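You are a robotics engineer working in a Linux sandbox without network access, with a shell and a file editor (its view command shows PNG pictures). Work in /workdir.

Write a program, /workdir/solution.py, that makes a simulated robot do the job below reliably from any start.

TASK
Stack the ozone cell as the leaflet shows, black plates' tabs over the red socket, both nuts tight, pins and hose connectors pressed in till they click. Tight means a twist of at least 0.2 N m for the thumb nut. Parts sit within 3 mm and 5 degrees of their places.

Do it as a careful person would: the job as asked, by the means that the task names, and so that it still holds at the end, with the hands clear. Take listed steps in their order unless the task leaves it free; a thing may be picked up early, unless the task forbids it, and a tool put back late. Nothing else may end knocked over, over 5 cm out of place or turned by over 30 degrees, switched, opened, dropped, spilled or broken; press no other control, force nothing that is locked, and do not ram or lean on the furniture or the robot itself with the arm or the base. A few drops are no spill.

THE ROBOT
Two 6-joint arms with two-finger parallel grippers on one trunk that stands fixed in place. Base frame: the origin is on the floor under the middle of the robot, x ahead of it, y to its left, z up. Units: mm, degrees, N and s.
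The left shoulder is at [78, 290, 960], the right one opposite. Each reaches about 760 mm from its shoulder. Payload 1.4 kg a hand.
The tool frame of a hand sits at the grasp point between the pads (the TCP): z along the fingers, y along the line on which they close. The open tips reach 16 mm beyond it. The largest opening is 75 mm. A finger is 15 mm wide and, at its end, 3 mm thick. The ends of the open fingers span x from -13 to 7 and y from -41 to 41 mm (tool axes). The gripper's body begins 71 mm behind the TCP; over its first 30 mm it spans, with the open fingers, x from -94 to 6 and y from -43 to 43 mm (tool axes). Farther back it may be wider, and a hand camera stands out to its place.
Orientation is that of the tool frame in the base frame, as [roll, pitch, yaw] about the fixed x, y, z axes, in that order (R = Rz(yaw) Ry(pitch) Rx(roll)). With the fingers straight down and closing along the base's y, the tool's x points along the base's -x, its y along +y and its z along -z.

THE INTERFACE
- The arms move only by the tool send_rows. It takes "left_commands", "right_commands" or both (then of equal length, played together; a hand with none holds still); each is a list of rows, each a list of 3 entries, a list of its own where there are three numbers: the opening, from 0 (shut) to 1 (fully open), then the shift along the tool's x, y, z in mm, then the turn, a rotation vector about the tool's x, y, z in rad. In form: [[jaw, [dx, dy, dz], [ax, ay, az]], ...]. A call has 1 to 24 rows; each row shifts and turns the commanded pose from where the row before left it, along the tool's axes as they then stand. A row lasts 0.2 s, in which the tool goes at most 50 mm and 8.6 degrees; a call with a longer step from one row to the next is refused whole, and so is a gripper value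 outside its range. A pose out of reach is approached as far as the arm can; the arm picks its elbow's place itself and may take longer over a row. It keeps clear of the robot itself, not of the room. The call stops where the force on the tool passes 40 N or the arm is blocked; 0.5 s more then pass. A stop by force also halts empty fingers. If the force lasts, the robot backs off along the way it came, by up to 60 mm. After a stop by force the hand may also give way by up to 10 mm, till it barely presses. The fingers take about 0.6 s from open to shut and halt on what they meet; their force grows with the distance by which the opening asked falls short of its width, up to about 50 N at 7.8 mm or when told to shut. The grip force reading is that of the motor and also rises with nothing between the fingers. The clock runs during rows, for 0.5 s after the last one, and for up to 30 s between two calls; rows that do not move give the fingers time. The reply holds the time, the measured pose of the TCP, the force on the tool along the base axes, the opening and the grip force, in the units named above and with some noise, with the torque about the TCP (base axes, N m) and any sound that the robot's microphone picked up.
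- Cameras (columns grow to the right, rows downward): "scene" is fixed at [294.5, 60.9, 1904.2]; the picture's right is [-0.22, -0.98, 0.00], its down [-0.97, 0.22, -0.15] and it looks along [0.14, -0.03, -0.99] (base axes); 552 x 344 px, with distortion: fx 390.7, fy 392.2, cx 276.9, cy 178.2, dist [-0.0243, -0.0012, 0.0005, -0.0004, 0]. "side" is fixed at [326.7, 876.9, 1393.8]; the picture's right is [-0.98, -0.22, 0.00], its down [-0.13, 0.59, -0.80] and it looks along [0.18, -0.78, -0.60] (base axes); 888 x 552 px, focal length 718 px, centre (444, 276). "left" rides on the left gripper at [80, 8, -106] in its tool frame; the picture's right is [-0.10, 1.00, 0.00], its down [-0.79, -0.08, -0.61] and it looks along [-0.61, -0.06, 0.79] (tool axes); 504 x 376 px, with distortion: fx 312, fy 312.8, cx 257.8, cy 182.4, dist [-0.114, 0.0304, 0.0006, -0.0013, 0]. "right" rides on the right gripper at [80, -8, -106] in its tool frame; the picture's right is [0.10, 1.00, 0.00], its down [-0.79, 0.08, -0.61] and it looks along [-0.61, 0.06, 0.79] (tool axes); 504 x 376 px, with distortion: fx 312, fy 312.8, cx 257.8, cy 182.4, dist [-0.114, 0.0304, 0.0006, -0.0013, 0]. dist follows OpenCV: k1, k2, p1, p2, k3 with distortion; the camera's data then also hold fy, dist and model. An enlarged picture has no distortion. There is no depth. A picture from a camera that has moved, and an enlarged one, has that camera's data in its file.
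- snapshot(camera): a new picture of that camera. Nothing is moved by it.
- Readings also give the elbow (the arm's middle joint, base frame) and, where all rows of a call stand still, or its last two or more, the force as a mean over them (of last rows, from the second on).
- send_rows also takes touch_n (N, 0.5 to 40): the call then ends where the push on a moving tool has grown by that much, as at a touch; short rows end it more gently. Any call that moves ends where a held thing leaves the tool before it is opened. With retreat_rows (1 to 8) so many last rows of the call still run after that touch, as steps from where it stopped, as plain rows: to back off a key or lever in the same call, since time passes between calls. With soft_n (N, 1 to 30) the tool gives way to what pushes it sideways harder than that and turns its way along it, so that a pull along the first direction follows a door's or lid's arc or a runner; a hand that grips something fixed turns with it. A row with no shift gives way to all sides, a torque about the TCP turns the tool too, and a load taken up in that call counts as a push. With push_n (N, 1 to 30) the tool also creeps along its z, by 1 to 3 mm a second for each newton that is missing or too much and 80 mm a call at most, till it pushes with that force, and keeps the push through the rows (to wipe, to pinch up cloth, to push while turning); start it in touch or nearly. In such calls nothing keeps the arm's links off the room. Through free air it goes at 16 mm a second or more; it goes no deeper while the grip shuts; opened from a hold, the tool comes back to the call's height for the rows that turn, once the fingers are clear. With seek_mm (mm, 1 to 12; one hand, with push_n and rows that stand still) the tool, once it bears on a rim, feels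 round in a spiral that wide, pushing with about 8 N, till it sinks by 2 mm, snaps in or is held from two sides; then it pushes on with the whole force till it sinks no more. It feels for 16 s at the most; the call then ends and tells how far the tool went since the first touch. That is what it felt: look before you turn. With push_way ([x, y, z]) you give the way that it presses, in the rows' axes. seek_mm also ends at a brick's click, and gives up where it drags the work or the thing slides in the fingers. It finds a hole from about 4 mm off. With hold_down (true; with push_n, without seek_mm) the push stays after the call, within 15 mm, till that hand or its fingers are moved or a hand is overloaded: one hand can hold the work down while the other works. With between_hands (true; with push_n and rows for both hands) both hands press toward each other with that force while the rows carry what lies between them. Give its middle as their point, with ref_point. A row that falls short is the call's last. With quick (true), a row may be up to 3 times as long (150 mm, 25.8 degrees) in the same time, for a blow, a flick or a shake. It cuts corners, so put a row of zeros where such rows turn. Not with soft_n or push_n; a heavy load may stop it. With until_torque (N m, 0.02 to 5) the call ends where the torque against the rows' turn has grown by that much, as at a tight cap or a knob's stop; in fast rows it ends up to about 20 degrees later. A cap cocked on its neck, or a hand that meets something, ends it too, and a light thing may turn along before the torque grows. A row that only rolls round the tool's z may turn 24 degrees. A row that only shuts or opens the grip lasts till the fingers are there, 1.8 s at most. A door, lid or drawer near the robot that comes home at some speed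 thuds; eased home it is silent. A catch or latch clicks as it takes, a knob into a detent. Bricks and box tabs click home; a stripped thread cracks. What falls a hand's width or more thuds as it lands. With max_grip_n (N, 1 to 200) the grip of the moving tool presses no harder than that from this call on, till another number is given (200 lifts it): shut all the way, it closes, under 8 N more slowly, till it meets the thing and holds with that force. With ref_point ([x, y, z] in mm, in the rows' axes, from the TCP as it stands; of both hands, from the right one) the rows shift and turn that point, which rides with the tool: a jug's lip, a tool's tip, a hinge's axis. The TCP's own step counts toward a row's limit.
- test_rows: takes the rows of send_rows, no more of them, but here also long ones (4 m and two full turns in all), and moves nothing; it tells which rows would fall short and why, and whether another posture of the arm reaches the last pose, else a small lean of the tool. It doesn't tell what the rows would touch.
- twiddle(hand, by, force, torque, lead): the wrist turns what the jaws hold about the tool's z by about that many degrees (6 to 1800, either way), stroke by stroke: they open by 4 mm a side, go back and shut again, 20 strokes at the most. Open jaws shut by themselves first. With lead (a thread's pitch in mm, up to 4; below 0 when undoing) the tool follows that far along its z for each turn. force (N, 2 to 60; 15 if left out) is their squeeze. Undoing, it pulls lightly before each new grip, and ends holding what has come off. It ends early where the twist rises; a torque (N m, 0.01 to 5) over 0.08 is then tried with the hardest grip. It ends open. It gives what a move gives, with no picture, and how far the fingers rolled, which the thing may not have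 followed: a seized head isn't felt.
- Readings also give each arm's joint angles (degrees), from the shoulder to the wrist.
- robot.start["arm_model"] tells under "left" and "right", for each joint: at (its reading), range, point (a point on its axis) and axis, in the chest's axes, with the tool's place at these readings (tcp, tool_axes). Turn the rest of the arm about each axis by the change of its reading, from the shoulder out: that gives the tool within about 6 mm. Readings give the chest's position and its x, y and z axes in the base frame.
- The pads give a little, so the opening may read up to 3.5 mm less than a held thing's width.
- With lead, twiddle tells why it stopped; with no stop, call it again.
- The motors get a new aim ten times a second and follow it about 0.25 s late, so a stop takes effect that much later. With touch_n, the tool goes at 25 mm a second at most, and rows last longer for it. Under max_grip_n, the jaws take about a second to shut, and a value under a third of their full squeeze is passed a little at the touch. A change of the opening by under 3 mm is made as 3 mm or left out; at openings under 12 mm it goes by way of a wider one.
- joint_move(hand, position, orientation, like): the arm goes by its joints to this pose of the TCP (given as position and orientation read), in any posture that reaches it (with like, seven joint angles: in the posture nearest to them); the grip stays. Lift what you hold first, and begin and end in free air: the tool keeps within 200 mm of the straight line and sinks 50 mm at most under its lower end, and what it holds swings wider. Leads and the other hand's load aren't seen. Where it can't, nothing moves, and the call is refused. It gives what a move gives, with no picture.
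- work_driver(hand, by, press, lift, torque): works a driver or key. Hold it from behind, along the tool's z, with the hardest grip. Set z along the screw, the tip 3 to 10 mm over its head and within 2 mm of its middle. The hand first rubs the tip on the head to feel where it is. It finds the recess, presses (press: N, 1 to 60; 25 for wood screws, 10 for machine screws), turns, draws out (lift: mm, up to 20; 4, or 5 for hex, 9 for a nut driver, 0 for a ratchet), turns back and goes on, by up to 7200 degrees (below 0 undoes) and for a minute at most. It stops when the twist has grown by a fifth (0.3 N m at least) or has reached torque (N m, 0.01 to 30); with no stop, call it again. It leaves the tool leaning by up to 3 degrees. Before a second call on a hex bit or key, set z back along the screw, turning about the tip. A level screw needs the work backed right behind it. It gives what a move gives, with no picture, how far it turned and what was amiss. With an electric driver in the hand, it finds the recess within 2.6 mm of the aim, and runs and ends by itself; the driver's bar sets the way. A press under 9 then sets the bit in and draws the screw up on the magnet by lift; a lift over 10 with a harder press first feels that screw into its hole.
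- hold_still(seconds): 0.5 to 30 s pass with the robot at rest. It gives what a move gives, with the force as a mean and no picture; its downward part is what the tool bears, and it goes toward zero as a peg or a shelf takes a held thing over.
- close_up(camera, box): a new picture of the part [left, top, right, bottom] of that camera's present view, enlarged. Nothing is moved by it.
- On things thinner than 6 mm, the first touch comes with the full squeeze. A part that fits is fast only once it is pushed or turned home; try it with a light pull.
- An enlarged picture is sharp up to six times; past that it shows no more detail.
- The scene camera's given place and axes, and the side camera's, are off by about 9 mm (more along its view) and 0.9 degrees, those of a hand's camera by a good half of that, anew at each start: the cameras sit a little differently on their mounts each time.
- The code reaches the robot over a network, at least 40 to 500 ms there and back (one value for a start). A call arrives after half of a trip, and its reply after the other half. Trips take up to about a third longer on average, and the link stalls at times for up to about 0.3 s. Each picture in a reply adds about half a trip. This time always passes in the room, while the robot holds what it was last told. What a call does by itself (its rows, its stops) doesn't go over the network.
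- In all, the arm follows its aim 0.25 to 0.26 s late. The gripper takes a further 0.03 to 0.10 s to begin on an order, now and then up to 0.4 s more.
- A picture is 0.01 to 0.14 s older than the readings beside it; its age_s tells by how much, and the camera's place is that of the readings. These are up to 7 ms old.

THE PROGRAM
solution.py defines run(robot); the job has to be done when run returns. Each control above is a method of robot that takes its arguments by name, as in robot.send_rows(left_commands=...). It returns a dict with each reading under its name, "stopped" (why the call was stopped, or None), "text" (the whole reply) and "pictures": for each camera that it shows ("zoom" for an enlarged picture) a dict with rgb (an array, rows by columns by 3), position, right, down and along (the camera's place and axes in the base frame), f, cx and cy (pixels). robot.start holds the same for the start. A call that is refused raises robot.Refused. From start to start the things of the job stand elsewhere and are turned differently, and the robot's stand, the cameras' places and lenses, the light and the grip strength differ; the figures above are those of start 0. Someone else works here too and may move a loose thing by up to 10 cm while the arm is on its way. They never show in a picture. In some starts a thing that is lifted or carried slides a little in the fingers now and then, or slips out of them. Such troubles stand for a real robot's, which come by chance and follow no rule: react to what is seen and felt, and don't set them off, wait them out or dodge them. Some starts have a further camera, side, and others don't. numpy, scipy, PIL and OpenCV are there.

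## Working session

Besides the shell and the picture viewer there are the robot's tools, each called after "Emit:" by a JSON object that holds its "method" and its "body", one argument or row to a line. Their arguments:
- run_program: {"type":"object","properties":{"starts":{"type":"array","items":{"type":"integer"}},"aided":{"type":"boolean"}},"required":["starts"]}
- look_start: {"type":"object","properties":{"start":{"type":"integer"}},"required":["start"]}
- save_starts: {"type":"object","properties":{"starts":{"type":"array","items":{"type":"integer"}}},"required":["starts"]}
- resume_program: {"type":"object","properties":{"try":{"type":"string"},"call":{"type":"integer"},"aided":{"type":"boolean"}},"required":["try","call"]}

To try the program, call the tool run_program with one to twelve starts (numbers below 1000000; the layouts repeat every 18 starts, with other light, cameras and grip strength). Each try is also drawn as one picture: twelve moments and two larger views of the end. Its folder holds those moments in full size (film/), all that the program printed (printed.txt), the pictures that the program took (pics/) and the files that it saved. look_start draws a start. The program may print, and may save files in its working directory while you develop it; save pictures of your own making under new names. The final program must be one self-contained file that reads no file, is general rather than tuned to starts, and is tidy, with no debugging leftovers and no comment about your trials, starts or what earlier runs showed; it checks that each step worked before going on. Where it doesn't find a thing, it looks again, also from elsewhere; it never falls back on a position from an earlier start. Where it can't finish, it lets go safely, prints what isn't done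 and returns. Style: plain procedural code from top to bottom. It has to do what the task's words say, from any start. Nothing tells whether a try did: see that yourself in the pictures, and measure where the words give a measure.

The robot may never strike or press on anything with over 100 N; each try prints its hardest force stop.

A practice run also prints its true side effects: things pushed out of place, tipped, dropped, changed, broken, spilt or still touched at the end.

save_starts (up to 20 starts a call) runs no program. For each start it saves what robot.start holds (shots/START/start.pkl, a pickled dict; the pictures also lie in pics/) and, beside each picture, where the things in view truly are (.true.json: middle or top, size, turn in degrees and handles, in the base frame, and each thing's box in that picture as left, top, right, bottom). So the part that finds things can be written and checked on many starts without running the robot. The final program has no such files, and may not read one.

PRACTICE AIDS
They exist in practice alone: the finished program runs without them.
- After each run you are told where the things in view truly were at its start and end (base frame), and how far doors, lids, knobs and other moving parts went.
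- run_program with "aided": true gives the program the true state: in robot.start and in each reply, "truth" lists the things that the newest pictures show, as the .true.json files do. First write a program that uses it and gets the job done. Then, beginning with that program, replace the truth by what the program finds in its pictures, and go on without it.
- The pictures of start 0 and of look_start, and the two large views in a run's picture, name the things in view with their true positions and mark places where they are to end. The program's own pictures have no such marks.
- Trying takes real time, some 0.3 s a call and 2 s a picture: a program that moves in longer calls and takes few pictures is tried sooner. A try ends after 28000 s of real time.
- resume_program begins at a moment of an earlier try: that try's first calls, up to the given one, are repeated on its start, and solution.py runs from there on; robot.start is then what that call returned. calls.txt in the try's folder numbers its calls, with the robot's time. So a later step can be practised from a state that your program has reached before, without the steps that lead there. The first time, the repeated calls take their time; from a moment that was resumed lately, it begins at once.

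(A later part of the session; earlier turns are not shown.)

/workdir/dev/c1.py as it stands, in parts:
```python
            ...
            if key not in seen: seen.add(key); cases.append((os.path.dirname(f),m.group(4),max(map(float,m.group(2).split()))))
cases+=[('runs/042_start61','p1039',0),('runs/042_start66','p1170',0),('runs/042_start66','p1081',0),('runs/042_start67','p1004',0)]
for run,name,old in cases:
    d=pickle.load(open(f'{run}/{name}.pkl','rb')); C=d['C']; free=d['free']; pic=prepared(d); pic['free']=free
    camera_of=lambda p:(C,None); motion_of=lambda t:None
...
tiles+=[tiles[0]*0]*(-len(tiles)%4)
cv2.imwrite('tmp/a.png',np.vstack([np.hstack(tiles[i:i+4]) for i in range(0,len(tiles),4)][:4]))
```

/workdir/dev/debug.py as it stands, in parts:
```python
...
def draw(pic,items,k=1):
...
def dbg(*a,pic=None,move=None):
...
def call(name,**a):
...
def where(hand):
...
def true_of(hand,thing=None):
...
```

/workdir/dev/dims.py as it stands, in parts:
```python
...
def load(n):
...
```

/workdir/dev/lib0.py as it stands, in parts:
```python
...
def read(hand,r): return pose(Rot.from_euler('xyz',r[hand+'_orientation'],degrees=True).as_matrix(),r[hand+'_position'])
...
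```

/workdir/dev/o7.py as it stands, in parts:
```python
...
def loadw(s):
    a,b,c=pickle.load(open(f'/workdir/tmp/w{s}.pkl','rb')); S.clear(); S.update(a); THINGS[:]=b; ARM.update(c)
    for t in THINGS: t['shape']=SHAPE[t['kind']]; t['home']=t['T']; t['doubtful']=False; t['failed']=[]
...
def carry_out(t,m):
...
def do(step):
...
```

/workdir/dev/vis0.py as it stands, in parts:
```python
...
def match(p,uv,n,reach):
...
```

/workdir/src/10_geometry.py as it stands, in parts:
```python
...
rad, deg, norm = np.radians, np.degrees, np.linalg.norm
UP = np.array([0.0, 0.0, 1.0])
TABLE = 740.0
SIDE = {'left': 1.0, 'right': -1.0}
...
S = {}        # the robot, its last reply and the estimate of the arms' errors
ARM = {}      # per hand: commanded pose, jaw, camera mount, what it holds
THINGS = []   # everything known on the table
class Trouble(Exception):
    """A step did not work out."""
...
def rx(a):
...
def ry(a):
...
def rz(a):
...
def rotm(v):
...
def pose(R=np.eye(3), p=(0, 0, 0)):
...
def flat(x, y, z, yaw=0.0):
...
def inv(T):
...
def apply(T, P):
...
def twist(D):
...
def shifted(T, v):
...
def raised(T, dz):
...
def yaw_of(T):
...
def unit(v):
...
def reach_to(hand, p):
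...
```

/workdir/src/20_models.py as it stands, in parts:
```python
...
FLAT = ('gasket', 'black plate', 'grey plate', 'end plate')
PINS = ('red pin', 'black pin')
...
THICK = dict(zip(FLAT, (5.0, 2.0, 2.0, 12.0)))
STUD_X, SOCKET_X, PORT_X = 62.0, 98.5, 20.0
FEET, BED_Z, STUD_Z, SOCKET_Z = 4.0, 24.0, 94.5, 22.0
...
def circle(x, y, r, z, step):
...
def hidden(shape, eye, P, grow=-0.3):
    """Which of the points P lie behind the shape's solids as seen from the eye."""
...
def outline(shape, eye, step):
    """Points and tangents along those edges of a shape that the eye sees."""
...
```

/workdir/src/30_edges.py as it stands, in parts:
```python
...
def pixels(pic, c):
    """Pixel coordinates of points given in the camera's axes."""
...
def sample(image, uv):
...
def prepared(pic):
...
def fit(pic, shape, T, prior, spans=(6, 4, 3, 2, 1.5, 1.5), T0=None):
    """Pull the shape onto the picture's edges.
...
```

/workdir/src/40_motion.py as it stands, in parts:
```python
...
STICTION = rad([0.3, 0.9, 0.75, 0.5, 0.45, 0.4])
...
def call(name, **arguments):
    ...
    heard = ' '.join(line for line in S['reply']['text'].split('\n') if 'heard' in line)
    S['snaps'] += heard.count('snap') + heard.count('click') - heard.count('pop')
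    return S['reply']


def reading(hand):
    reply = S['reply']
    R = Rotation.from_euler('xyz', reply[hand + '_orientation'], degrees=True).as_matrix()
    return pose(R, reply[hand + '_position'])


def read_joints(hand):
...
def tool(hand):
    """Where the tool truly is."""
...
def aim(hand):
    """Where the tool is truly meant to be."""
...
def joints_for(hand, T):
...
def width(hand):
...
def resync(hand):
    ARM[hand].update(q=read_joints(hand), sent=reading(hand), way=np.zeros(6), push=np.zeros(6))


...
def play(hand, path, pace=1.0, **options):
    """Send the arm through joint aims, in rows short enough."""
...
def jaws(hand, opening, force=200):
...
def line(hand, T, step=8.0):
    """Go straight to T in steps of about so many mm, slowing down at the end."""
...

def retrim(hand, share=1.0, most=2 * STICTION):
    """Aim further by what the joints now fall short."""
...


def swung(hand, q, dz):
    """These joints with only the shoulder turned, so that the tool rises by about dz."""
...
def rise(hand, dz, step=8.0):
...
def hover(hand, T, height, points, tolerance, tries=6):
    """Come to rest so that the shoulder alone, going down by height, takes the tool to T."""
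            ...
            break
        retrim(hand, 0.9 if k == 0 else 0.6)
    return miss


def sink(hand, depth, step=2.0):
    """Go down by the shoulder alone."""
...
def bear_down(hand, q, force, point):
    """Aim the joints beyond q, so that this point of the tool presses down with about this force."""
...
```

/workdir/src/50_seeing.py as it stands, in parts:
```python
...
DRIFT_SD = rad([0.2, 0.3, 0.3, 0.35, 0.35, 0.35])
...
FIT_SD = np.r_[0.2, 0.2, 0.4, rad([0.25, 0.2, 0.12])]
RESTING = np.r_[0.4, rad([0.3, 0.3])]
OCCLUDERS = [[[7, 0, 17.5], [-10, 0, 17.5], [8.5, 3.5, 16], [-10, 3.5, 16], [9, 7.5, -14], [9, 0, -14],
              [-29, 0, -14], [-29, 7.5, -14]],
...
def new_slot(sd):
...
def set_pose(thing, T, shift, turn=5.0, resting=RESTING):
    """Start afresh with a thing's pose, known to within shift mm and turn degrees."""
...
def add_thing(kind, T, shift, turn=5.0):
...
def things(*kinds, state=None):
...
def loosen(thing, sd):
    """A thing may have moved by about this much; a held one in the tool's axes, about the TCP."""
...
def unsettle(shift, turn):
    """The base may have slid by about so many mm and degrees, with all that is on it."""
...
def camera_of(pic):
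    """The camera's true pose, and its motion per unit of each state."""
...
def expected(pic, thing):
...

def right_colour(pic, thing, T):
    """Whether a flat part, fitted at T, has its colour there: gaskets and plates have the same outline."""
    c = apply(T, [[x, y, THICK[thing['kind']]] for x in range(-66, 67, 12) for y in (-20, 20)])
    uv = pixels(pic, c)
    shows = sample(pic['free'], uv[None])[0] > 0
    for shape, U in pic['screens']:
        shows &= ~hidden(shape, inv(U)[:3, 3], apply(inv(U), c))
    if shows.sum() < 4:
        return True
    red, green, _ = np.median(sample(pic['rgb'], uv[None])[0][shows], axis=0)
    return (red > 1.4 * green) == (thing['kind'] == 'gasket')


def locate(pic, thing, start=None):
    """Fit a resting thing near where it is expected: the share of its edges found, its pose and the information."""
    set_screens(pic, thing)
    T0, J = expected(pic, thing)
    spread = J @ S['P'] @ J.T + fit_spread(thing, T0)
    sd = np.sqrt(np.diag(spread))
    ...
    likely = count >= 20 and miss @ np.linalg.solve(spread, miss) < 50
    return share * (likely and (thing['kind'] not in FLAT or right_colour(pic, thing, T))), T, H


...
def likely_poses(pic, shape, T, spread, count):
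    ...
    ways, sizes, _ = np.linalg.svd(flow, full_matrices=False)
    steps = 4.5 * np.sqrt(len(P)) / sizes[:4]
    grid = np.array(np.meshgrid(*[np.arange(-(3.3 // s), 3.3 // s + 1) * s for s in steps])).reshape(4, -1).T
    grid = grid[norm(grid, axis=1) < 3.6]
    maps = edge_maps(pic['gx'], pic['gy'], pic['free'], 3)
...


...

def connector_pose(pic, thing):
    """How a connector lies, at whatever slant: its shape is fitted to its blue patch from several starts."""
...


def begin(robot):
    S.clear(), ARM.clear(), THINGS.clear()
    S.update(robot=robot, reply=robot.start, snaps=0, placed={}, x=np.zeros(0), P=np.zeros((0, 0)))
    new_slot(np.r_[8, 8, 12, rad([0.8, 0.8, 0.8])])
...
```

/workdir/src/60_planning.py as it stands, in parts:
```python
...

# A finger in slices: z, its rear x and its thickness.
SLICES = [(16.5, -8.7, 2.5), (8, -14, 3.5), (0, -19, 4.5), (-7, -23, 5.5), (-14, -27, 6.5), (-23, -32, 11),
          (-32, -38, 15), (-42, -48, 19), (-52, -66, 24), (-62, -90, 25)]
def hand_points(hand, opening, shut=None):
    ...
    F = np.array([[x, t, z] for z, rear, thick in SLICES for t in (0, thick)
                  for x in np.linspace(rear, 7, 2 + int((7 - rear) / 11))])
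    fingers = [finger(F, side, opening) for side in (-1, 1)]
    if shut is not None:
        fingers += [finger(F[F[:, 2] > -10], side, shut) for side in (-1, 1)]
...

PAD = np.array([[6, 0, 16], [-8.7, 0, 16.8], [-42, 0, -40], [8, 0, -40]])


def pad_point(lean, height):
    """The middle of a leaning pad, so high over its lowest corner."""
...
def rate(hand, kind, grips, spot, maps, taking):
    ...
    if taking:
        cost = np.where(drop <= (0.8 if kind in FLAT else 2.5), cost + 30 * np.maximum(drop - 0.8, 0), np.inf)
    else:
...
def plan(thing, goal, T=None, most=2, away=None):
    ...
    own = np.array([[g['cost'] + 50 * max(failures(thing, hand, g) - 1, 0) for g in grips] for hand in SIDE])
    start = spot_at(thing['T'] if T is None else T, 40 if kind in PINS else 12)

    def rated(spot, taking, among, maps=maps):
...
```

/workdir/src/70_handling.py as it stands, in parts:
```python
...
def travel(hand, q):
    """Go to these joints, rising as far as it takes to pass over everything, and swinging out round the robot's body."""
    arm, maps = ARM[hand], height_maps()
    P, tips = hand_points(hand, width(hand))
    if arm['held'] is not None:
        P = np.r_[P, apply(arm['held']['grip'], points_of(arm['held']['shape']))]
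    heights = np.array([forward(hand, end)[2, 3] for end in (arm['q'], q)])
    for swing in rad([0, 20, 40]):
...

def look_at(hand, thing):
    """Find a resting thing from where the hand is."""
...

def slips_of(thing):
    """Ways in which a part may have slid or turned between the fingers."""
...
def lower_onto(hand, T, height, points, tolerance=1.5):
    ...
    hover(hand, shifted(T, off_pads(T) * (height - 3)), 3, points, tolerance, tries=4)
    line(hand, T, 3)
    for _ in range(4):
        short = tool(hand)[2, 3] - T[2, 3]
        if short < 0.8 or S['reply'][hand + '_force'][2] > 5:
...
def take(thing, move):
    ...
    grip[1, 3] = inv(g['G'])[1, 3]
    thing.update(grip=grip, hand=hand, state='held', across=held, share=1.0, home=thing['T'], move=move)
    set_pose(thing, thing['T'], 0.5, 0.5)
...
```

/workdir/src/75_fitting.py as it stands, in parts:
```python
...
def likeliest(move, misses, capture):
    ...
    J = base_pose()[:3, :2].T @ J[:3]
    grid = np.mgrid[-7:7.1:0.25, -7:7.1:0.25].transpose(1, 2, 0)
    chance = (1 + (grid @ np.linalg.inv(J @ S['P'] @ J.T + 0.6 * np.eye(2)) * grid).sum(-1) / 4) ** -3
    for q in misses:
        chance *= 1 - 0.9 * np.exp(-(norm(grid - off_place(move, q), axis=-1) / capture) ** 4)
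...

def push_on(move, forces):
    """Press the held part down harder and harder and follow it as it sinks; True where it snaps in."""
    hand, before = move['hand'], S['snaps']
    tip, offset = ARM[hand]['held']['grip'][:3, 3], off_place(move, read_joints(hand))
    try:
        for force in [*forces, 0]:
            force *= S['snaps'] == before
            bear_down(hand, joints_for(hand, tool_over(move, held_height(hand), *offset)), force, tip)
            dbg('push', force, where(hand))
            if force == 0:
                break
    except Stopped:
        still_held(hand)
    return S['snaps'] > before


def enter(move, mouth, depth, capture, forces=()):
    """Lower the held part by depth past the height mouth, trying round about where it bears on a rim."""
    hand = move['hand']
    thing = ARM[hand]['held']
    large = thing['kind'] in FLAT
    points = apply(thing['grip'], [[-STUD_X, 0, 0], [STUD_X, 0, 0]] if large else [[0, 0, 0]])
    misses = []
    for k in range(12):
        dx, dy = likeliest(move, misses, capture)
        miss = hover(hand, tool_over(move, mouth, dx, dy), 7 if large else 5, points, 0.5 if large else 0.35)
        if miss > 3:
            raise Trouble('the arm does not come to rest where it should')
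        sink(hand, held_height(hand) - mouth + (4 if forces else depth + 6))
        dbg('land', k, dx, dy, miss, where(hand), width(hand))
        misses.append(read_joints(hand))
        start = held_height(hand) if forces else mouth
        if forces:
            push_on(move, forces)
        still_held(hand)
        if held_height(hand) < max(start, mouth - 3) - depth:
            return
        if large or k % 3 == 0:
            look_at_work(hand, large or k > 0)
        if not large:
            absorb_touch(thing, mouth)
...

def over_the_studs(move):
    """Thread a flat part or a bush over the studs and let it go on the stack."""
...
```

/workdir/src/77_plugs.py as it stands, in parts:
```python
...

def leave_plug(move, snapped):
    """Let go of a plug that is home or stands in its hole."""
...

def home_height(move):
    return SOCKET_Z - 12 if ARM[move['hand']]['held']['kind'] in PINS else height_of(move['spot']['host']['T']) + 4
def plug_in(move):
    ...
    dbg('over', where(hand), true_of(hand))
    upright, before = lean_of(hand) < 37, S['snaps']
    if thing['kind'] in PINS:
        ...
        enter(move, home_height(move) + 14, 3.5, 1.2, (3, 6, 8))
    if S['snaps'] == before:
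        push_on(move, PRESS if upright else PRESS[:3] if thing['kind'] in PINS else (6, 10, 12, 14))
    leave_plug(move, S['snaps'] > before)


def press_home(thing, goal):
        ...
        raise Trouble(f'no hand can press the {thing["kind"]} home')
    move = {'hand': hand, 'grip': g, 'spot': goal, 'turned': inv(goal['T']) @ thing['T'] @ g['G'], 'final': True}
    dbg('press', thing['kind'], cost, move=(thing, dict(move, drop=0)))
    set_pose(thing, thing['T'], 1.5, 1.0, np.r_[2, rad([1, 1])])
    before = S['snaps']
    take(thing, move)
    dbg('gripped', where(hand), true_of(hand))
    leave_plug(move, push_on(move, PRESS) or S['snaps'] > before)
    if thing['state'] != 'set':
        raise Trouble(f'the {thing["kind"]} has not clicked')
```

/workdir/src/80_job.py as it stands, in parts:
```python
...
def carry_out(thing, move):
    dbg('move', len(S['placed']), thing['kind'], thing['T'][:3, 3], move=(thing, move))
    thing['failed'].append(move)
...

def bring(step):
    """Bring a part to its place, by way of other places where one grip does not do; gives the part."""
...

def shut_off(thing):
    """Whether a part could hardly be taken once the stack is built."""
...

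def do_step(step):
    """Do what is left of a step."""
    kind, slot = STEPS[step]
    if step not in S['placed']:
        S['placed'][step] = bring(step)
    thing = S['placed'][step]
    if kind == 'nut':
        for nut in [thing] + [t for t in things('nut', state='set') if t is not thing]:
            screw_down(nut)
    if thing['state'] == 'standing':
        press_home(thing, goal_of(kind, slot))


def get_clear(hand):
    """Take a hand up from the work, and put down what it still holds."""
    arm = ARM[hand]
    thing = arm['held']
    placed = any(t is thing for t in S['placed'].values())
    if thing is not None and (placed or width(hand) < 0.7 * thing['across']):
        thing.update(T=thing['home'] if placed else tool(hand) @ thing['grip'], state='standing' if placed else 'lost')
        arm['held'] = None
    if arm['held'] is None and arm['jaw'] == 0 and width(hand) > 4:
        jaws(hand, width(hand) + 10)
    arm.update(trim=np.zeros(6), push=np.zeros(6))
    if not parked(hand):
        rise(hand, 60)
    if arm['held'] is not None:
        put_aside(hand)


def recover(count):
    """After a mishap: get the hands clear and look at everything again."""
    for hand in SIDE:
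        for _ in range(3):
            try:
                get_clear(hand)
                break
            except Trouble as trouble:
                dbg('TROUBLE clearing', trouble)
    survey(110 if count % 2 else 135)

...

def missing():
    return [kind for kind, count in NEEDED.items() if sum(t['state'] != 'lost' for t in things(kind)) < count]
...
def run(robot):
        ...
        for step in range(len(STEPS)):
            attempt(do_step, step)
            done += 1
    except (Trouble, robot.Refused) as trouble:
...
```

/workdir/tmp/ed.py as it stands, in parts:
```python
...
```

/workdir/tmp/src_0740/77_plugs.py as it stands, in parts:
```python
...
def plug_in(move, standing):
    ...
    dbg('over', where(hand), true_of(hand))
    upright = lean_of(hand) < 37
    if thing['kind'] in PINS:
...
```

```bash
cd /workdir && cp -r src tmp/src_before045 && cat > tmp/e45.py <<'EOF'
import sys; sys.path.insert(0,'tmp')
from ed import *
M,SE,P,H,F,PL,J=['src/'+n for n in('40_motion.py','50_seeing.py','60_planning.py','70_handling.py','75_fitting.py','77_plugs.py','80_job.py')]
# ---- motion
sub(M,"""    S['snaps'] += heard.count('snap') + heard.count('click') - heard.count('pop')
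""","""    S['snapped'] = 'snap' in heard or 'click' in heard or S['snapped'] and 'pop' not in heard
""")
sub(M,"""def reading(hand):
    reply = S['reply']
    R = Rotation.from_euler('xyz', reply[hand + '_orientation'], degrees=True).as_matrix()
    return pose(R, reply[hand + '_position'])
""","""def pose_from(position, angles):
    return pose(Rotation.from_euler('xyz', angles, degrees=True).as_matrix(), position)


def reading(hand):
    return pose_from(S['reply'][hand + '_position'], S['reply'][hand + '_orientation'])
""")
sub(M,"""    ARM[hand].update(q=read_joints(hand), sent=reading(hand), way=np.zeros(6), push=np.zeros(6))
""","""    ARM[hand].update(q=read_joints(hand), sent=reading(hand), way=np.zeros(6), push=np.zeros(6), adrift=True)


def aim_anew(hand):
    \"\"\"Rows only add to the robot's aim. Give it a whole one, where the arm stands, to know again just what it is.\"\"\"
    position = np.round(S['reply'][hand + '_position'] + 4 * UP, 1).tolist()
    angles = np.round(S['reply'][hand + '_orientation'], 1).tolist()
    try:
        call('joint_move', hand=hand, position=position, orientation=angles, like=list(S['reply'][hand + '_joint angles']))
    except S['robot'].Refused:
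        dbg('REFUSED aim')
        return
    dbg('aim', hand, twist(inv(pose_from(position, angles)) @ reading(hand)) * [1, 1, 1, 57, 57, 57])
    resync(hand)
    ARM[hand].update(sent=pose_from(position, angles), trim=np.zeros(6), adrift=False)
""")
sub(M,"def retrim(hand, share=1.0, most=2 * STICTION):","def retrim(hand, share=1.0, most=rad([0.6, 1.8, 1.8, 1.6, 1.4, 1.0])):")
sub(M,"retrim(hand, 0.9 if k == 0 else 0.6)","retrim(hand, 0.9 / (1 + 0.6 * k))")
# ---- seeing
sub(SE,"snaps=0, placed={}, ","snapped=False, ease=0.0, ")
between(SE,"def right_colour","def locate",'''def right_colour(pic, thing, T):
    """Whether a part, fitted at T, has its colour there: gaskets and plates have the same outline."""
    kind = thing['kind']
    if kind not in (*FLAT, 'connector'):
        return True
    c = apply(T, [[x, y, THICK[kind]] for x in range(-66, 67, 12) for y in (-20, 20)] if kind in FLAT else
              circle(0, 0, 5, 24, 4)[0])
    uv = pixels(pic, c)
    shows = sample(pic['free'], uv[None])[0] > 0
    for shape, U in pic['screens']:
        shows &= ~hidden(shape, inv(U)[:3, 3], apply(inv(U), c))
    if shows.sum() < 4:
        return True
    red, green, blue = np.median(sample(pic['rgb'], uv[None])[0][shows], axis=0)
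    return blue > 1.5 * red if kind == 'connector' else (red > 1.4 * green) == (kind == 'gasket')


''')
sub(SE,"return share * (likely and (thing['kind'] not in FLAT or right_colour(pic, thing, T))), T, H","return share * (likely and right_colour(pic, thing, T)), T, H")
sub(SE,"""    steps = 4.5 * np.sqrt(len(P)) / sizes[:4]
""","""    steps = 4.5 * np.sqrt(len(P)) / sizes[:4]
    steps *= max(np.prod(6.6 / steps + 1) / 1e6, 1) ** (1 / 3)
""")
between(SE,"def connector_pose","def begin",'''def connector_poses(pic, thing):
    """How a connector may lie, at whatever slant: its shape is fitted to its blue patch from several starts."""
    patch, C = blue_patch(pic, thing), camera_of(pic)[0]
    if len(patch) < 200:
        return []
    sight = C[:3, :3] @ unit(np.r_[(patch.mean(0) - [pic['cx'], pic['cy']]) / pic['f'], 1])
    along = C[:3, :2] @ np.linalg.eigh(np.cov(patch.T))[1][:, 1]
    along = unit(along - sight * (along @ sight))
    middle = C[:3, 3] + sight * norm(middle_of('connector', thing['T']) - C[:3, 3])
    set_screens(pic, thing)
    fits = []
    for a in rad([-55, -30, 0, 30, 55, 125, 150, 180, 210, 235]):
        axis = along * np.cos(a) + sight * np.sin(a)
        T = inv(C) @ pose(rz(np.arctan2(axis[1], axis[0])) @ ry(np.arccos(axis[2])), middle - 24 * axis)
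        fits.append(fit(pic, thing['shape'], T, [12, 12, 12, 0.35, 0.35, 0.01], spans=(12, 9, 6, 4, 3, 2, 1.5, 1.5)))
    best = C @ max(fits, key=lambda f: f[1] * np.sqrt(f[2]))[0]
    return [best, end_for_end(best)]


''')
# ---- planning
sub(P,"""SLICES = [(16.5, -8.7, 2.5), (8, -14, 3.5),""","""SLICES = [(8, -14, 3.5),""")
sub(P,"""# A finger in slices: z, its rear x and its thickness.
""","""# The corners of a pad, its tip first; and the finger behind the tip in slices: z, rear x and thickness.
PAD = np.array([[6, 0, 16], [-8.7, 0, 16.8], [-42, 0, -40], [8, 0, -40]])
""")
sub(P,"""PAD = np.array([[6, 0, 16], [-8.7, 0, 16.8], [-42, 0, -40], [8, 0, -40]])


def pad_point""","""def pad_point""")
sub(P,"""                  for x in np.linspace(rear, 7, 2 + int((7 - rear) / 11))])
""","""                  for x in np.linspace(rear, 7, 2 + int((7 - rear) / 11))]
                 + [[x, t, z - t / 2] for x, _, z in np.linspace(*PAD[:2], 3) for t in (0, 2.5)])
""")
sub(P,"drop <= (0.8 if kind in FLAT else 2.5), ","drop <= (1.2 if kind in FLAT else 2.5) + S['ease'], ")
sub(P,"""    start = spot_at(thing['T'] if T is None else T, 40 if kind in PINS else 12)
""","""    T = thing['T'] if T is None else T
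    start = spot_at(raised(T, max(TABLE - apply(T, points_of(thing['shape']))[:, 2].min(), 0)), 40 if kind in PINS else 12)
""")
# ---- handling
sub(H,"""    arm, maps = ARM[hand], height_maps()
    P, tips = hand_points(hand, width(hand))
""","""    arm, maps = ARM[hand], height_maps()
    if arm['adrift']:
        aim_anew(hand)
    P, tips = hand_points(hand, width(hand))
""")
between(H,"def look_at(hand","def slips_of",'''def least_share(thing):
    """The share of its edges that shows of a part at the least."""
    return 0.4 if thing['kind'] == 'connector' else 0.47


def search_wide(pic, thing):
    """Look for a thing farther from where it is expected, and allow that the arm is farther off than it was."""
    loosen(thing, np.r_[8, 8, 0, 0, 0, rad(6)])
    drift = ARM[pic['hand']]['slot'] + np.arange(6, 12)
    S['P'][drift, drift] += (3 * DRIFT_SD) ** 2
    T, J = expected(pic, thing)
    starts = likely_poses(pic, thing['shape'], T, J @ S['P'] @ J.T + fit_spread(thing, T), 6) if in_view(pic, thing) else []
    start = max([None] + starts, key=lambda start: locate(pic, thing, start)[0])
    return observe(pic, thing, 1.2 * least_share(thing), start)


def look_at(hand, thing):
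    """Find a resting thing from where the hand is."""
    pic = photo(hand)
    observe_all(pic, but=thing)
    if thing['kind'] not in FLAT:
        pic = photo(hand, middle_of(thing['kind'], thing['T']), 130 if thing['kind'] in PINS else 110)
    found = observe(pic, thing, least_share(thing)) or search_wide(pic, thing)
    dbg('look', thing['kind'], S['last fit'][1:], thing['T'][:3, 3], pic=pic)
    if not found:
        thing['state'] = 'lost'
        raise Trouble(f'the {thing["kind"]} is not where it was')


def settled(thing, T):
    """The pose T, moved straight up or down till the part rests on what is under it."""
    P = apply(T, points_of(thing['shape'], 5))
    return raised(T, (height_under(height_maps(thing), 0, P) - P[:, 2]).max())


def ways_of_lying(kind, T):
    """Poses that a part found from above may truly have, each with the spread of its height and tilt."""
    x, y, _ = middle_of(kind, T)
    if kind in FLAT:
        level = [flat(x, y, z, yaw_of(T)) for z in (TABLE, TABLE + 17)]
        tilts = [pose(rotm(rad(v)), (0, 0, 9)) for v in ([0, 0, 0], [0, 8, 0], [0, -8, 0], [16, 0, 0], [-16, 0, 0])]
        return [(U, RESTING) for U in level] + [(U @ tilt, ASLANT) for U in level for tilt in tilts]
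    if kind in PLUGS and abs(T[2, 2]) < 0.7:
        turns = np.arctan2(T[1, 2], T[0, 2]) + np.array([0, np.pi][:1 + (kind == 'connector')])
        ways = [(flat(x, y, TABLE, a) @ pose(p=(9 * (kind in PINS), 0, 0)) @ lying(kind), RESTING) for a in turns]
        return ways + [(U, ASLANT) for U in [T, end_for_end(T)][:len(turns)]]
    return [(T, RESTING), (T, ASLANT)] + [(T @ pose(rx(np.pi), (0, 0, 16)), RESTING)] * (kind == 'nut')


def inspect(thing, place=None):
    """Look closely at a part to see just how it lies, which may be in its place; False where it is not found."""
    kind, target = thing['kind'], middle_of(thing['kind'], thing['T'])
    thing['doubtful'] = False
    views = [(hand, T) for hand in sorted(SIDE, key=lambda h: reach_to(h, target)) for T in viewpoints(hand, target, 200)[:1]]
    if not views:
        return True
    hand, view = views[0]
    use(hand)
    jaws(hand, 75)
    travel(hand, joints_for(hand, view))
    pic = photo(hand)
    observe_all(pic, but=thing)
    if kind not in FLAT:
        pic = photo(hand, target, 130)
    ways = ways_of_lying(kind, thing['T'])
    if kind == 'connector':
        ways += [(T, ASLANT) for T in connector_poses(pic, thing)]
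    if place is not None and norm((place[:3, 3] - target)[:2]) < 60:
        ways.append((place, RESTING if kind in (*FLAT, 'bush') else ASLANT))
    fits = []
    for T, resting in ways:
        set_pose(thing, T, 8, 9, resting)
        share, seen, H = locate(pic, thing)
        fits.append((share - 0.06 * (resting is ASLANT), share, T, resting, seen, H))
    _, share, T, resting, seen, H = max(fits, key=lambda f: f[0])
    set_pose(thing, T, 8, 9, resting)
    if share > least_share(thing):
        absorb(pic, thing, seen, H / 2)
    else:
        thing.update(T=ways[0][0], state='lost')
    dbg('inspect', kind, [f[0] for f in fits], thing['T'][:3, 3], thing['T'][:3, 2], pic=pic)
    return thing['state'] != 'lost'


''')
sub(SE,"""RESTING = np.r_[0.4, rad([0.3, 0.3])]
""","""RESTING, ASLANT = np.r_[0.4, rad([0.3, 0.3])], np.r_[5, rad([7, 7])]
""")
sub(H,"""    line(hand, T, 3)
    for _ in range(4):
""","""    line(hand, shifted(T, off_pads(T) * 5), 3)
    line(hand, raised(T, max(T[2, 3] + 5 - tool(hand)[2, 3], 0)), 2)
    for _ in range(4):
""")
sub(H,"share=1.0, home=thing['T'], move=move)","share=1.0, move=move)")
# ---- fitting
sub(F,"""    grid = np.mgrid[-7:7.1:0.25, -7:7.1:0.25].transpose(1, 2, 0)
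    chance = (1 + (grid @ np.linalg.inv(J @ S['P'] @ J.T + 0.6 * np.eye(2)) * grid).sum(-1) / 4) ** -3
""","""    sight = (tool(move['hand']) @ ARM[move['hand']]['mount'])[:3, 2] @ base_pose()[:3, :2]
    spread = J @ S['P'] @ J.T + 0.6 * np.eye(2) + 2.0 * np.outer(sight, sight)
    grid = np.mgrid[-7:7.1:0.25, -7:7.1:0.25].transpose(1, 2, 0)
    chance = (1 + (grid @ np.linalg.inv(spread) * grid).sum(-1) / 4) ** -3
""")
between(F,"def push_on","def over_the_studs",'''def push_on(move, forces):
    """Press the held part down harder and harder and follow it as it sinks, till it snaps in."""
    hand = move['hand']
    tip, offset = ARM[hand]['held']['grip'][:3, 3], off_place(move, read_joints(hand))
    try:
        for force in [*forces, 0]:
            force *= not S['snapped']
            bear_down(hand, joints_for(hand, tool_over(move, held_height(hand), *offset)), force, tip)
            dbg('push', force, where(hand))
            if force == 0:
                break
    except Stopped:
        still_held(hand)


def enter(move, mouth, depth, capture, forces=()):
    """Lower the held part by depth past the height mouth, trying round about where it bears on a rim."""
    hand = move['hand']
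    thing = ARM[hand]['held']
    large = thing['kind'] in FLAT
    points = apply(thing['grip'], [[-STUD_X, 0, 0], [STUD_X, 0, 0]] if large else [[0, 0, 0]])
    misses = []
    for k in range(12):
        dx, dy = likeliest(move, misses, capture)
        miss = hover(hand, tool_over(move, mouth, dx, dy), 7 if large else 5, points, 0.5 if large else 0.35)
        if miss < 3:
            sink(hand, held_height(hand) - mouth + (4 if forces else depth + 6))
            dbg('land', k, dx, dy, miss, where(hand), width(hand))
            misses.append(read_joints(hand))
            start = held_height(hand) if forces else mouth
            if forces:
                push_on(move, forces)
            still_held(hand)
            if S['snapped'] or held_height(hand) < max(start, mouth - 3) - depth:
                return
            if large or k % 3 == 0:
                look_at_work(hand, large or k > 0 and not forces)
            if not large:
                absorb_touch(thing, mouth)
            dbg('  at', where(hand))
            play(hand, [swung(hand, joints_for(hand, tool_over(move, mouth)), 8)] * 3, pace=0.3)
        if miss >= 3 or forces and k % 4 == 3:
            dbg('anew', k, miss)
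            ARM[hand]['adrift'] = True
            rise(hand, 25)
            bring_over(move, STUD_Z + 18)
    raise Trouble(f'the {thing["kind"]} does not go into its place')


''')
# ---- plugs
between(PL,"def leave_plug","def home_height",'''def leave_plug(move):
    """Let go of a plug that is home or stands in its hole."""
    hand = move['hand']
    thing = ARM[hand]['held']
    T = place_for(move)
    T = raised(T, home_height(move) + (0 if S['snapped'] else 1 if thing['kind'] in PINS else 3) - height_of(T))
    let_go(hand, move['grip']['opening'], T, 'set' if S['snapped'] else 'standing')
    unsettle(1.0, 0.3)
    rise(hand, 40, 5)
    dbg('left', S['snapped'], T[:3, 3], true_of(hand, thing))


''')
sub(PL,"upright, before = lean_of(hand) < 37, S['snaps']","upright = lean_of(hand) < 37")
sub(PL,"    if S['snaps'] == before:\n","    if not S['snapped']:\n")
sub(PL,"    leave_plug(move, S['snaps'] > before)\n","    leave_plug(move)\n")
sub(PL,"""    move = {'hand': hand, 'grip': g, 'spot': goal, 'turned': inv(goal['T']) @ thing['T'] @ g['G'], 'final': True}
""","""    move = {'hand': hand, 'grip': g, 'spot': goal, 'turned': inv(goal['T']) @ thing['T'] @ g['G'], 'final': True, 'stands': True}
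""")
sub(PL,"    before = S['snaps']\n    take","    take")
sub(PL,"    leave_plug(move, push_on(move, PRESS) or S['snaps'] > before)\n","    push_on(move, PRESS)\n    leave_plug(move)\n")
# ---- job
sub(J,"dbg('move', len(S['placed']), ","dbg('move', ")
between(J,"def bring(step)","def shut_off",'''def in_place(thing, place):
    T = inv(place) @ thing['T']
    return norm(T[:2, 3]) < 3 and abs(T[2, 3]) < (12 if thing['kind'] in PLUGS else 4) and T[2, 2] > 0.97


def bring(step):
    """Bring a part to its place, by way of other places where one grip does not do."""
    kind = STEPS[step][0]
    for _ in range(9):
        place = goal_for(kind, step)['T']
        for thing in [t for t in things(kind, state='loose') if t['doubtful']]:
            if inspect(thing, place) and in_place(thing, place):
                thing['state'] = 'standing' if kind in PLUGS else 'set'
                return
        thing, move = choose(step)
        if thing['doubtful']:
            inspect(thing)
            continue
        carry_out(thing, move)
        if thing['state'] != 'loose':
            return
    raise Trouble(f'the {kind} does not get to its place')


''')
between(J,"def do_step","def missing",'''def do_step(step):
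    """Do what is left of a step."""
    kind = STEPS[step][0]
    if len(things(kind, state='set') + things(kind, state='standing')) <= [k for k, _ in STEPS[:step]].count(kind):
        bring(step)
    for nut in sorted(things('nut', state='set'), key=lambda t: -t['T'][2, 3]) * (kind == 'nut'):
        screw_down(nut)
    for plug in things(kind, state='standing'):
        press_home(plug, goal_for(kind, step))


def get_clear(hand):
    """Take a hand up from the work, and put down what it still holds."""
    arm = ARM[hand]
    thing = arm['held']
    if thing is not None and width(hand) < 0.7 * thing['across']:
        thing.update(T=tool(hand) @ thing['grip'], state='lost')
        arm['held'] = None
    elif thing is not None and (S['snapped'] or 'stands' in thing['move']):
        leave_plug(thing['move'])
    if arm['held'] is None and arm['jaw'] == 0 and width(hand) > 4:
        jaws(hand, width(hand) + 10)
    arm.update(trim=np.zeros(6), push=np.zeros(6), adrift=True)
    if not parked(hand):
        rise(hand, 60)
    if arm['held'] is not None:
        put_aside(hand)


def recover(count):
    """After a mishap: get the hands clear and look at everything again."""
    for hand in SIDE:
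        for _ in range(3):
            try:
                get_clear(hand)
                break
            except Trouble as trouble:
                dbg('TROUBLE clearing', trouble)
    survey(110 if count % 2 else 135)
    # What does not show from above is looked for from close by, where it was last.
    for thing in [t for t in THINGS if t['state'] == 'lost']:
        thing.update(T=min(thing['T'], settled(thing, thing['T']), key=lambda T: T[2, 3]), state='loose', doubtful=True)


def attempt(action, *arguments):
    """Do something, and start it anew after each mishap, a few times over and with less room asked for the fingers."""
    for count in range(6):
        S['ease'] = 0.7 * max(count - 1, 0)
        try:
            if count:
                recover(count)
            return action(*arguments)
        except Trouble as trouble:
            print('Trying again:', trouble)
            dbg('TROUBLE', trouble)
    raise Trouble('too many mishaps in a row')


''')
sub(J,"""            attempt(do_step, step)
""","""            S['snapped'] = False
            attempt(do_step, step)
""")
EOF
python3 tmp/e45.py && grep -n "snaps\|placed\|'home'" src/*.py dev/debug.py dev/L.py dev/o6.py dev/o7.py; cat dev/L.py; sed -n 1,40p dev/o6.py
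```

```text
src/50_seeing.py:160:        pic = call_camera('snapshot', camera=hand)
src/55_survey.py:24:    wide = call_camera('snapshot', camera='scene')
src/75_fitting.py:102:    """Press the held part down harder and harder and follow it as it sinks, till it snaps in."""
dev/debug.py:41:    if name not in('snapshot','close_up') and (x or r['stopped']): dbg('  TEXT',' / '.join(x)[:260])
dev/debug.py:52:    s,a,t,D['calls']=pickle.load(open('/workdir/runs/'+path+'.pkl','rb')); S.clear(); S.update(s,robot=robot); S.setdefault('snaps',0); ARM.clear(); ARM.update(a); THINGS[:]=t
dev/debug.py:74:    r=S['robot'].snapshot(camera=hand); D['calls']+=1
dev/o7.py:4:    for t in THINGS: t['shape']=SHAPE[t['kind']]; t['home']=t['T']; t['doubtful']=False; t['failed']=[]
import glob
for _f in sorted(glob.glob('/workdir/src/*.py'))+['/workdir/dev/debug.py']: exec(compile(open(_f).read(),_f,'exec'))
exec(open('/workdir/dev/o3.py').read().split("if __name__")[0])
np.set_printoptions(precision=0,suppress=True,linewidth=200)
def park(h,s): pass
def world(s):
    global overhead_tiles
    tiles=load_survey(s); overhead_tiles=lambda:tiles
    for h in SIDE: ARM[h]={'slot':new_slot(np.r_[FIXED_SD,DRIFT_SD,6,6,6]),'held':None}
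    survey()
    # bring onto the truth
    tr=[np.array(t['centre']) for t in truth(s) if t['name']=='cell gasket']
    A=np.array([t['T'][:3,3] for t in things('gasket')]); Bp=np.array([min(tr,key=lambda c:norm(c-a)) for a in A])
    M=cv2.estimateAffinePartial2D(A[:,:2].copy(),Bp[:,:2].copy(),method=cv2.LMEDS)[0]; a=np.arctan2(M[1,0],M[0,0])
    for t in THINGS:
        t['T']=pose(rz(a)@t['T'][:3,:3],np.r_[M@np.r_[t['T'][:2,3],1],t['T'][2,3]])
    pickle.dump((dict(S),THINGS,ARM),open(f'tmp/w{s}.pkl','wb'))
if __name__=='__main__':
  for s in SS:
    t0=time.time(); world(s); c=collections.Counter(t['kind'] for t in THINGS)
    er=[]
    for t in truth(s):
        k={'spacer bush':'bush','thumb nut':'nut','hose connector':'connector','red terminal pin':'red pin','end plate':'end plate'}.get(t['name'])
        if k=='connector': er.append('yaw%d'%t['yaw'])
        if k and things(k): er.append('%s %.0f'%(k[:3],min(norm((middle_of(k,u['T'])-t['centre'])[:2]) for u in things(k))))
    print(s,'%.0fs'%(time.time()-t0),{k:c[k] for k,n in dict(NEEDED,**FURNITURE).items() if c[k]!=n},*er,[(middle_of('connector',u['T']),round(deg(np.arctan2(*u['T'][1::-1,2])))) for u in things('connector')],S['easel'][:,1].max().round())
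    m=height_maps()[0]; cv2.imwrite(f'tmp/h{s:02d}.png',((m-730)*3).clip(0,255).astype(np.uint8)[600:100:-1,1100:130:-1])
```

```bash
cd /workdir && cat > tmp/e.py <<'EOF'
import sys; sys.path.insert(0,'tmp')
from ed import *
H,F,J='src/70_handling.py','src/75_fitting.py','src/80_job.py'
sub(J,"elif thing is not None and (S['snapped'] or 'stands' in thing['move']):","elif thing is not None and thing['kind'] in PLUGS and (S['snapped'] or 'stands' in thing['move']):")
sub(F,"if S['snapped'] or held_height(hand) < max","if forces and S['snapped'] or held_height(hand) < max")
sub(H,"    ways = ways_of_lying(kind, thing['T'])\n","    before, ways = thing['T'], ways_of_lying(kind, thing['T'])\n")
sub(H,"thing.update(T=ways[0][0], state='lost')","thing.update(T=before, state='lost')")
sub('dev/debug.py',"S.setdefault('snaps',0);","S.setdefault('snapped',False); S.setdefault('ease',0);")
sub('dev/o7.py',"S.update(a);","S.update(a,ease=0,snapped=False);")
EOF
python3 tmp/e.py; cat > dev/c2.py <<'EOF'
exec(open('/workdir/dev/L.py').read())
import re,os
R=[];Mt=[]
for f in sorted(glob.glob('runs/04[02]_start*/log.txt')):
    rr=[];mm=[]
    for l in open(f):
        m=re.match(r'(\d+) (inspect|look) connector \(([\d.]+).*<(p\d+)>',l)
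        if not m or float(m.group(3))<0.5: continue
        d=pickle.load(open(f'{os.path.dirname(f)}/{m.group(4)}.pkl','rb'))
        T=min([T for k,T in d['things'] if k=='connector'],key=lambda T:norm(pixels(d,apply(T,[0,0,23]))-[252,188]))
        r,g,b=np.median(sample(d['rgb'],pixels(d,apply(T,circle(0,0,5,24,4)[0]))[None])[0],axis=0); rr.append(b/max(r,1))
        c=d['rgb'][d['free']>0].astype(float); mm.append(np.percentile(c[:,2]/(c[:,0]+1),60))
    if rr: print(f[5:16],'conn %.2f..%.2f'%(min(rr),max(rr)),'mat %.2f'%max(mm),len(rr))
EOF
python3 dev/c2.py; (python3 dev/o7.py 0 1 2 3 4 5 6 7 8 > tmp/o7a.txt 2>&1 &) ; (python3 dev/o7.py 9 10 11 12 13 14 15 16 17 > tmp/o7b.txt 2>&1 &)
```

```text
040_start21 conn 2.34..3.82 mat 1.15 7
040_start23 conn 2.70..3.98 mat 1.32 7
040_start24 conn 2.36..3.57 mat 1.18 6
040_start25 conn 2.45..4.00 mat 1.30 8
040_start31 conn 3.91..3.91 mat 1.03 1
040_start33 conn 2.48..3.55 mat 1.23 5
042_start54 conn 1.56..3.26 mat 1.16 9
042_start55 conn 2.21..2.98 mat 1.17 4
042_start56 conn 3.64..3.64 mat 1.29 1
042_start58 conn 0.97..3.39 mat 1.29 12
042_start61 conn 1.39..3.36 mat 1.18 7
042_start62 conn 2.25..3.14 mat 1.18 5
042_start63 conn 2.38..3.85 mat 1.18 5
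042_start65 conn 2.42..3.24 mat 1.22 7
042_start66 conn 1.09..3.78 mat 1.34 9
042_start67 conn 2.41..3.76 mat 1.19 11
042_start68 conn 2.51..3.33 mat 1.13 5
042_start71 conn 2.59..3.32 mat 1.15 6
```

```bash
cd /workdir && sed -i 's/rr.append(b\/max(r,1))/rr.append(b\/max(r,1)); b<2.1*r and print("   ",f[5:16],l.strip()[:110],r,g,b)/' dev/c2.py && python3 dev/c2.py | grep "^   "
```

```text
    042_start54 1037 look connector (0.57 279 2.49) [554.8 117.2 806.8] <p1037> 54.5 62.5 85.0
    042_start54 1115 look connector (0.57 271 4.21) [553.1 75.9 807.1] <p1115> 58.0 71.5 103.0
    042_start54 1147 look connector (0.59 282 3.71) [552.7 76.8 807.2] <p1147> 53.0 66.0 97.0
    042_start58 1034 look connector (0.78 51 0.20) [347.9 19.6 748. ] <p1034> 40.0 40.0 39.0
    042_start58 1062 look connector (0.94 63 0.15) [347.9 19.6 748. ] <p1062> 39.0 40.0 39.0
    042_start61 1039 look connector (0.63 272 4.46) [498.7 59.9 807.7] <p1039> 93.5 96.5 129.5
    042_start66 1081 look connector (0.50 270 0.35) [359.2 -365.4 747.9] <p1081> 45.0 60.5 86.0
    042_start66 1103 look connector (0.54 252 0.35) [359. -365.4 747.9] <p1103> 52.0 56.0 56.5
```

```bash
cd /workdir && cat > tmp/e.py <<'EOF'
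import sys; sys.path.insert(0,'tmp')
from ed import *
sub('dev/c2.py',"r,g,b=np.median(sample(d['rgb'],pixels(d,apply(T,circle(0,0,5,24,4)[0]))[None])[0],axis=0);","c=sample(d['rgb'],pixels(d,apply(T,circle(0,0,6.8,24,4)[0]))[None])[0]+1.; r=g=1; b=np.percentile(c[:,2]/c[:,0],75);")
EOF
python3 tmp/e.py; python3 dev/c2.py | cut -c1-130; python3 tmp/mont.py tmp/b.png 3 0.6 runs/042_start54/p1037.jpg runs/042_start66/p1103.jpg runs/042_start66/p1081.jpg
```

```text
040_start21 conn 2.65..3.67 mat 1.15 7
040_start23 conn 2.94..3.79 mat 1.32 7
040_start24 conn 2.82..3.65 mat 1.18 6
040_start25 conn 3.03..4.50 mat 1.30 8
040_start31 conn 3.77..3.77 mat 1.03 1
040_start33 conn 2.26..3.94 mat 1.23 5
    042_start54 1037 look connector (0.57 279 2.49) [554.8 117.2 806.8] <p1037> 1 1 2.0065789473684212
042_start54 conn 2.01..3.66 mat 1.16 9
    042_start55 865 look connector (0.61 269 1.75) [351.6 422.4 806.1] <p865> 1 1 2.022727272727273
042_start55 conn 2.02..3.73 mat 1.17 4
042_start56 conn 3.81..3.81 mat 1.29 1
    042_start58 1034 look connector (0.78 51 0.20) [347.9 19.6 748. ] <p1034> 1 1 1.0245426829268292
    042_start58 1062 look connector (0.94 63 0.15) [347.9 19.6 748. ] <p1062> 1 1 1.0
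042_start58 conn 1.00..3.73 mat 1.29 12
042_start61 conn 2.16..3.78 mat 1.18 7
042_start62 conn 2.62..4.05 mat 1.18 5
042_start63 conn 3.17..3.60 mat 1.18 5
042_start65 conn 2.41..3.80 mat 1.22 7
042_start66 conn 2.49..4.18 mat 1.34 9
042_start67 conn 2.79..3.62 mat 1.19 11
042_start68 conn 3.19..3.40 mat 1.13 5
042_start71 conn 3.00..3.44 mat 1.15 6
```

View /workdir/tmp/b.png

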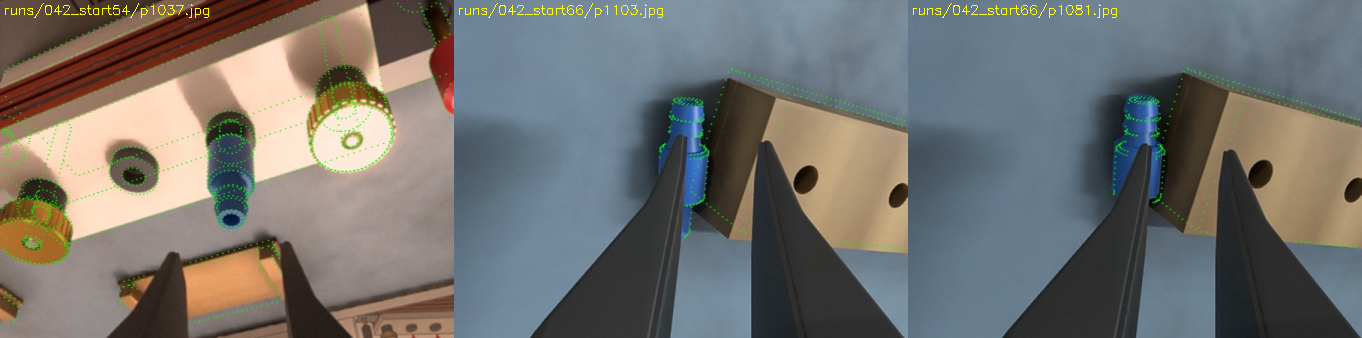

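```bash
cd /workdir && cat > tmp/e.py <<'EOF'
import sys; sys.path.insert(0,'tmp')
from ed import *
SE='src/50_seeing.py'
sub(SE,"circle(0, 0, 5, 24, 4)[0])","circle(0, 0, 6.8, 24, 4)[0])")
sub(SE,"""    red, green, blue = np.median(sample(pic['rgb'], uv[None])[0][shows], axis=0)
    return blue > 1.5 * red if kind == 'connector' else (red > 1.4 * green) == (kind == 'gasket')
""","""    red, green, blue = sample(pic['rgb'], uv[None])[0][shows].T + 1.0
    if kind == 'connector':
        return np.percentile(blue / red, 75) > 1.6
    return (np.median(red) > 1.4 * np.median(green)) == (kind == 'gasket')
""")
EOF
python3 tmp/e.py
cat > dev/i1.py <<'EOF'
# offline replay of inspect on saved pictures
exec(open('/workdir/dev/L.py').read())
import re,os,sys
rng=np.random.default_rng(0); tiles=[]
cases=[('runs/042_start55','p077'),('runs/042_start55','p784'),('runs/042_start67','p105'),('runs/042_start61','p1039'),('runs/042_start66','p1170'),('runs/042_start66','p1081'),('runs/042_start67','p1004'),('runs/042_start61','p904')]
use=jaws=travel=joints_for=observe_all=lambda *a,**k:None
viewpoints=lambda *a:[np.eye(4)]
LOG=[]
def dbg(*a,**k): LOG.append(' '.join(map(fmt,a)))
for run,name in cases:
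  for mode in ('inspect','wide'):
    d=pickle.load(open(f'{run}/{name}.pkl','rb')); C=d['C']; free=d['free']; pic=prepared(d); pic['free']=free
    S.clear(); S.update(x=np.zeros(0),P=np.zeros((0,0)),ease=0); new_slot(np.ones(21)*1e-3); THINGS.clear(); ARM.update(left={'slot':6},right={'slot':6})
    camera_of=lambda p:(C,np.zeros((6,len(S['x'])))); photo=lambda *a:pic
    for k,T in d['things']: add_thing(k,C@T,1)
    t=min(things('connector'),key=lambda t:norm(pixels(pic,apply(inv(C),middle_of('connector',t['T'])))-[252,188]))
    t0=time.time()
    if mode=='inspect': r=inspect(t); print(run[5:],name,r,LOG[-1],'%.1fs'%(time.time()-t0))
    else: r=search_wide(pic,t); print('      wide',r,t['T'][:3,3],'%.1fs'%(time.time()-t0))
    pic['screens']=[]; im=draw(pic,[(t['shape'],inv(C)@t['T'],(0,255,0))],1); cv2.putText(im,run[5:]+name+mode+' %.2f'%r,(5,15),0,.5,(0,255,255)); tiles.append(cv2.resize(im,None,fx=.7,fy=.7,interpolation=cv2.INTER_AREA))
cv2.imwrite('tmp/a.png',np.vstack([np.hstack(tiles[i:i+4]) for i in range(0,len(tiles),4)]))
EOF
python3 dev/i1.py 2>&1 | cut -c1-200
```

```text
042_start55 p077 True inspect connector (0.29 0.21 0.20 0.21 0.44 0.29) [627.1 229.8 747.7] [0.9 -0.3 0.3] 4.4s
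      wide 0.0 [628.7 230.3 748. ] 0.9s
042_start55 p784 True inspect connector (0.33 0.21 0.41 0.26 0.46 0.29) [622.5 229. 747.5] [0.9 -0.4 0.3] 3.8s
      wide 0.0 [619.5 228.8 753.1] 1.7s
042_start67 p105 True inspect connector (0.45 0.39 0.36 0.20 0.51 0.23) [557. -81.1 761.3] [1. -0.3 0. ] 3.7s
      wide 0.0 [560.3 -86.2 748. ] 1.2s
042_start61 p1039 True inspect connector (0.60 0.56 0.56 0.28) [499.4 43.3 807.8] [0. 0. 1.] 1.8s
      wide 0.6066176470588235 [499.4  43.4 807.9] 0.9s
042_start66 p1170 True inspect connector (0.39 0.47 0.12 0.16) [497.1 62.9 803.4] [0. -0. 1.] 1.2s
      wide 0.0 [497.9  63.  807.6] 0.8s
042_start66 p1081 True inspect connector (0.49 0.40 0.44 0.38 0.19 0.41) [358. -364.1 748. ] [-0.2 1. 0. ] 4.7s
      wide 0.4962962962962963 [ 358.1 -364.2  747.9] 1.3s
042_start67 p1004 False inspect connector (0.31 0.29 0.26 0.30 0.21 0.30) [333.5 -285.2 748. ] [0. 1. -0.] 3.3s
      wide 0.0 [ 333.5 -285.2  748. ] 1.5s
042_start61 p904 True inspect connector (0.46 0.19 0.42 0.18 0.43 0.15) [653.9 -202.8 747.9] [-0.5 0.9 -0. ] 4.3s
      wide 0.0 [ 654.9 -202.3  747.1] 1.1s
```

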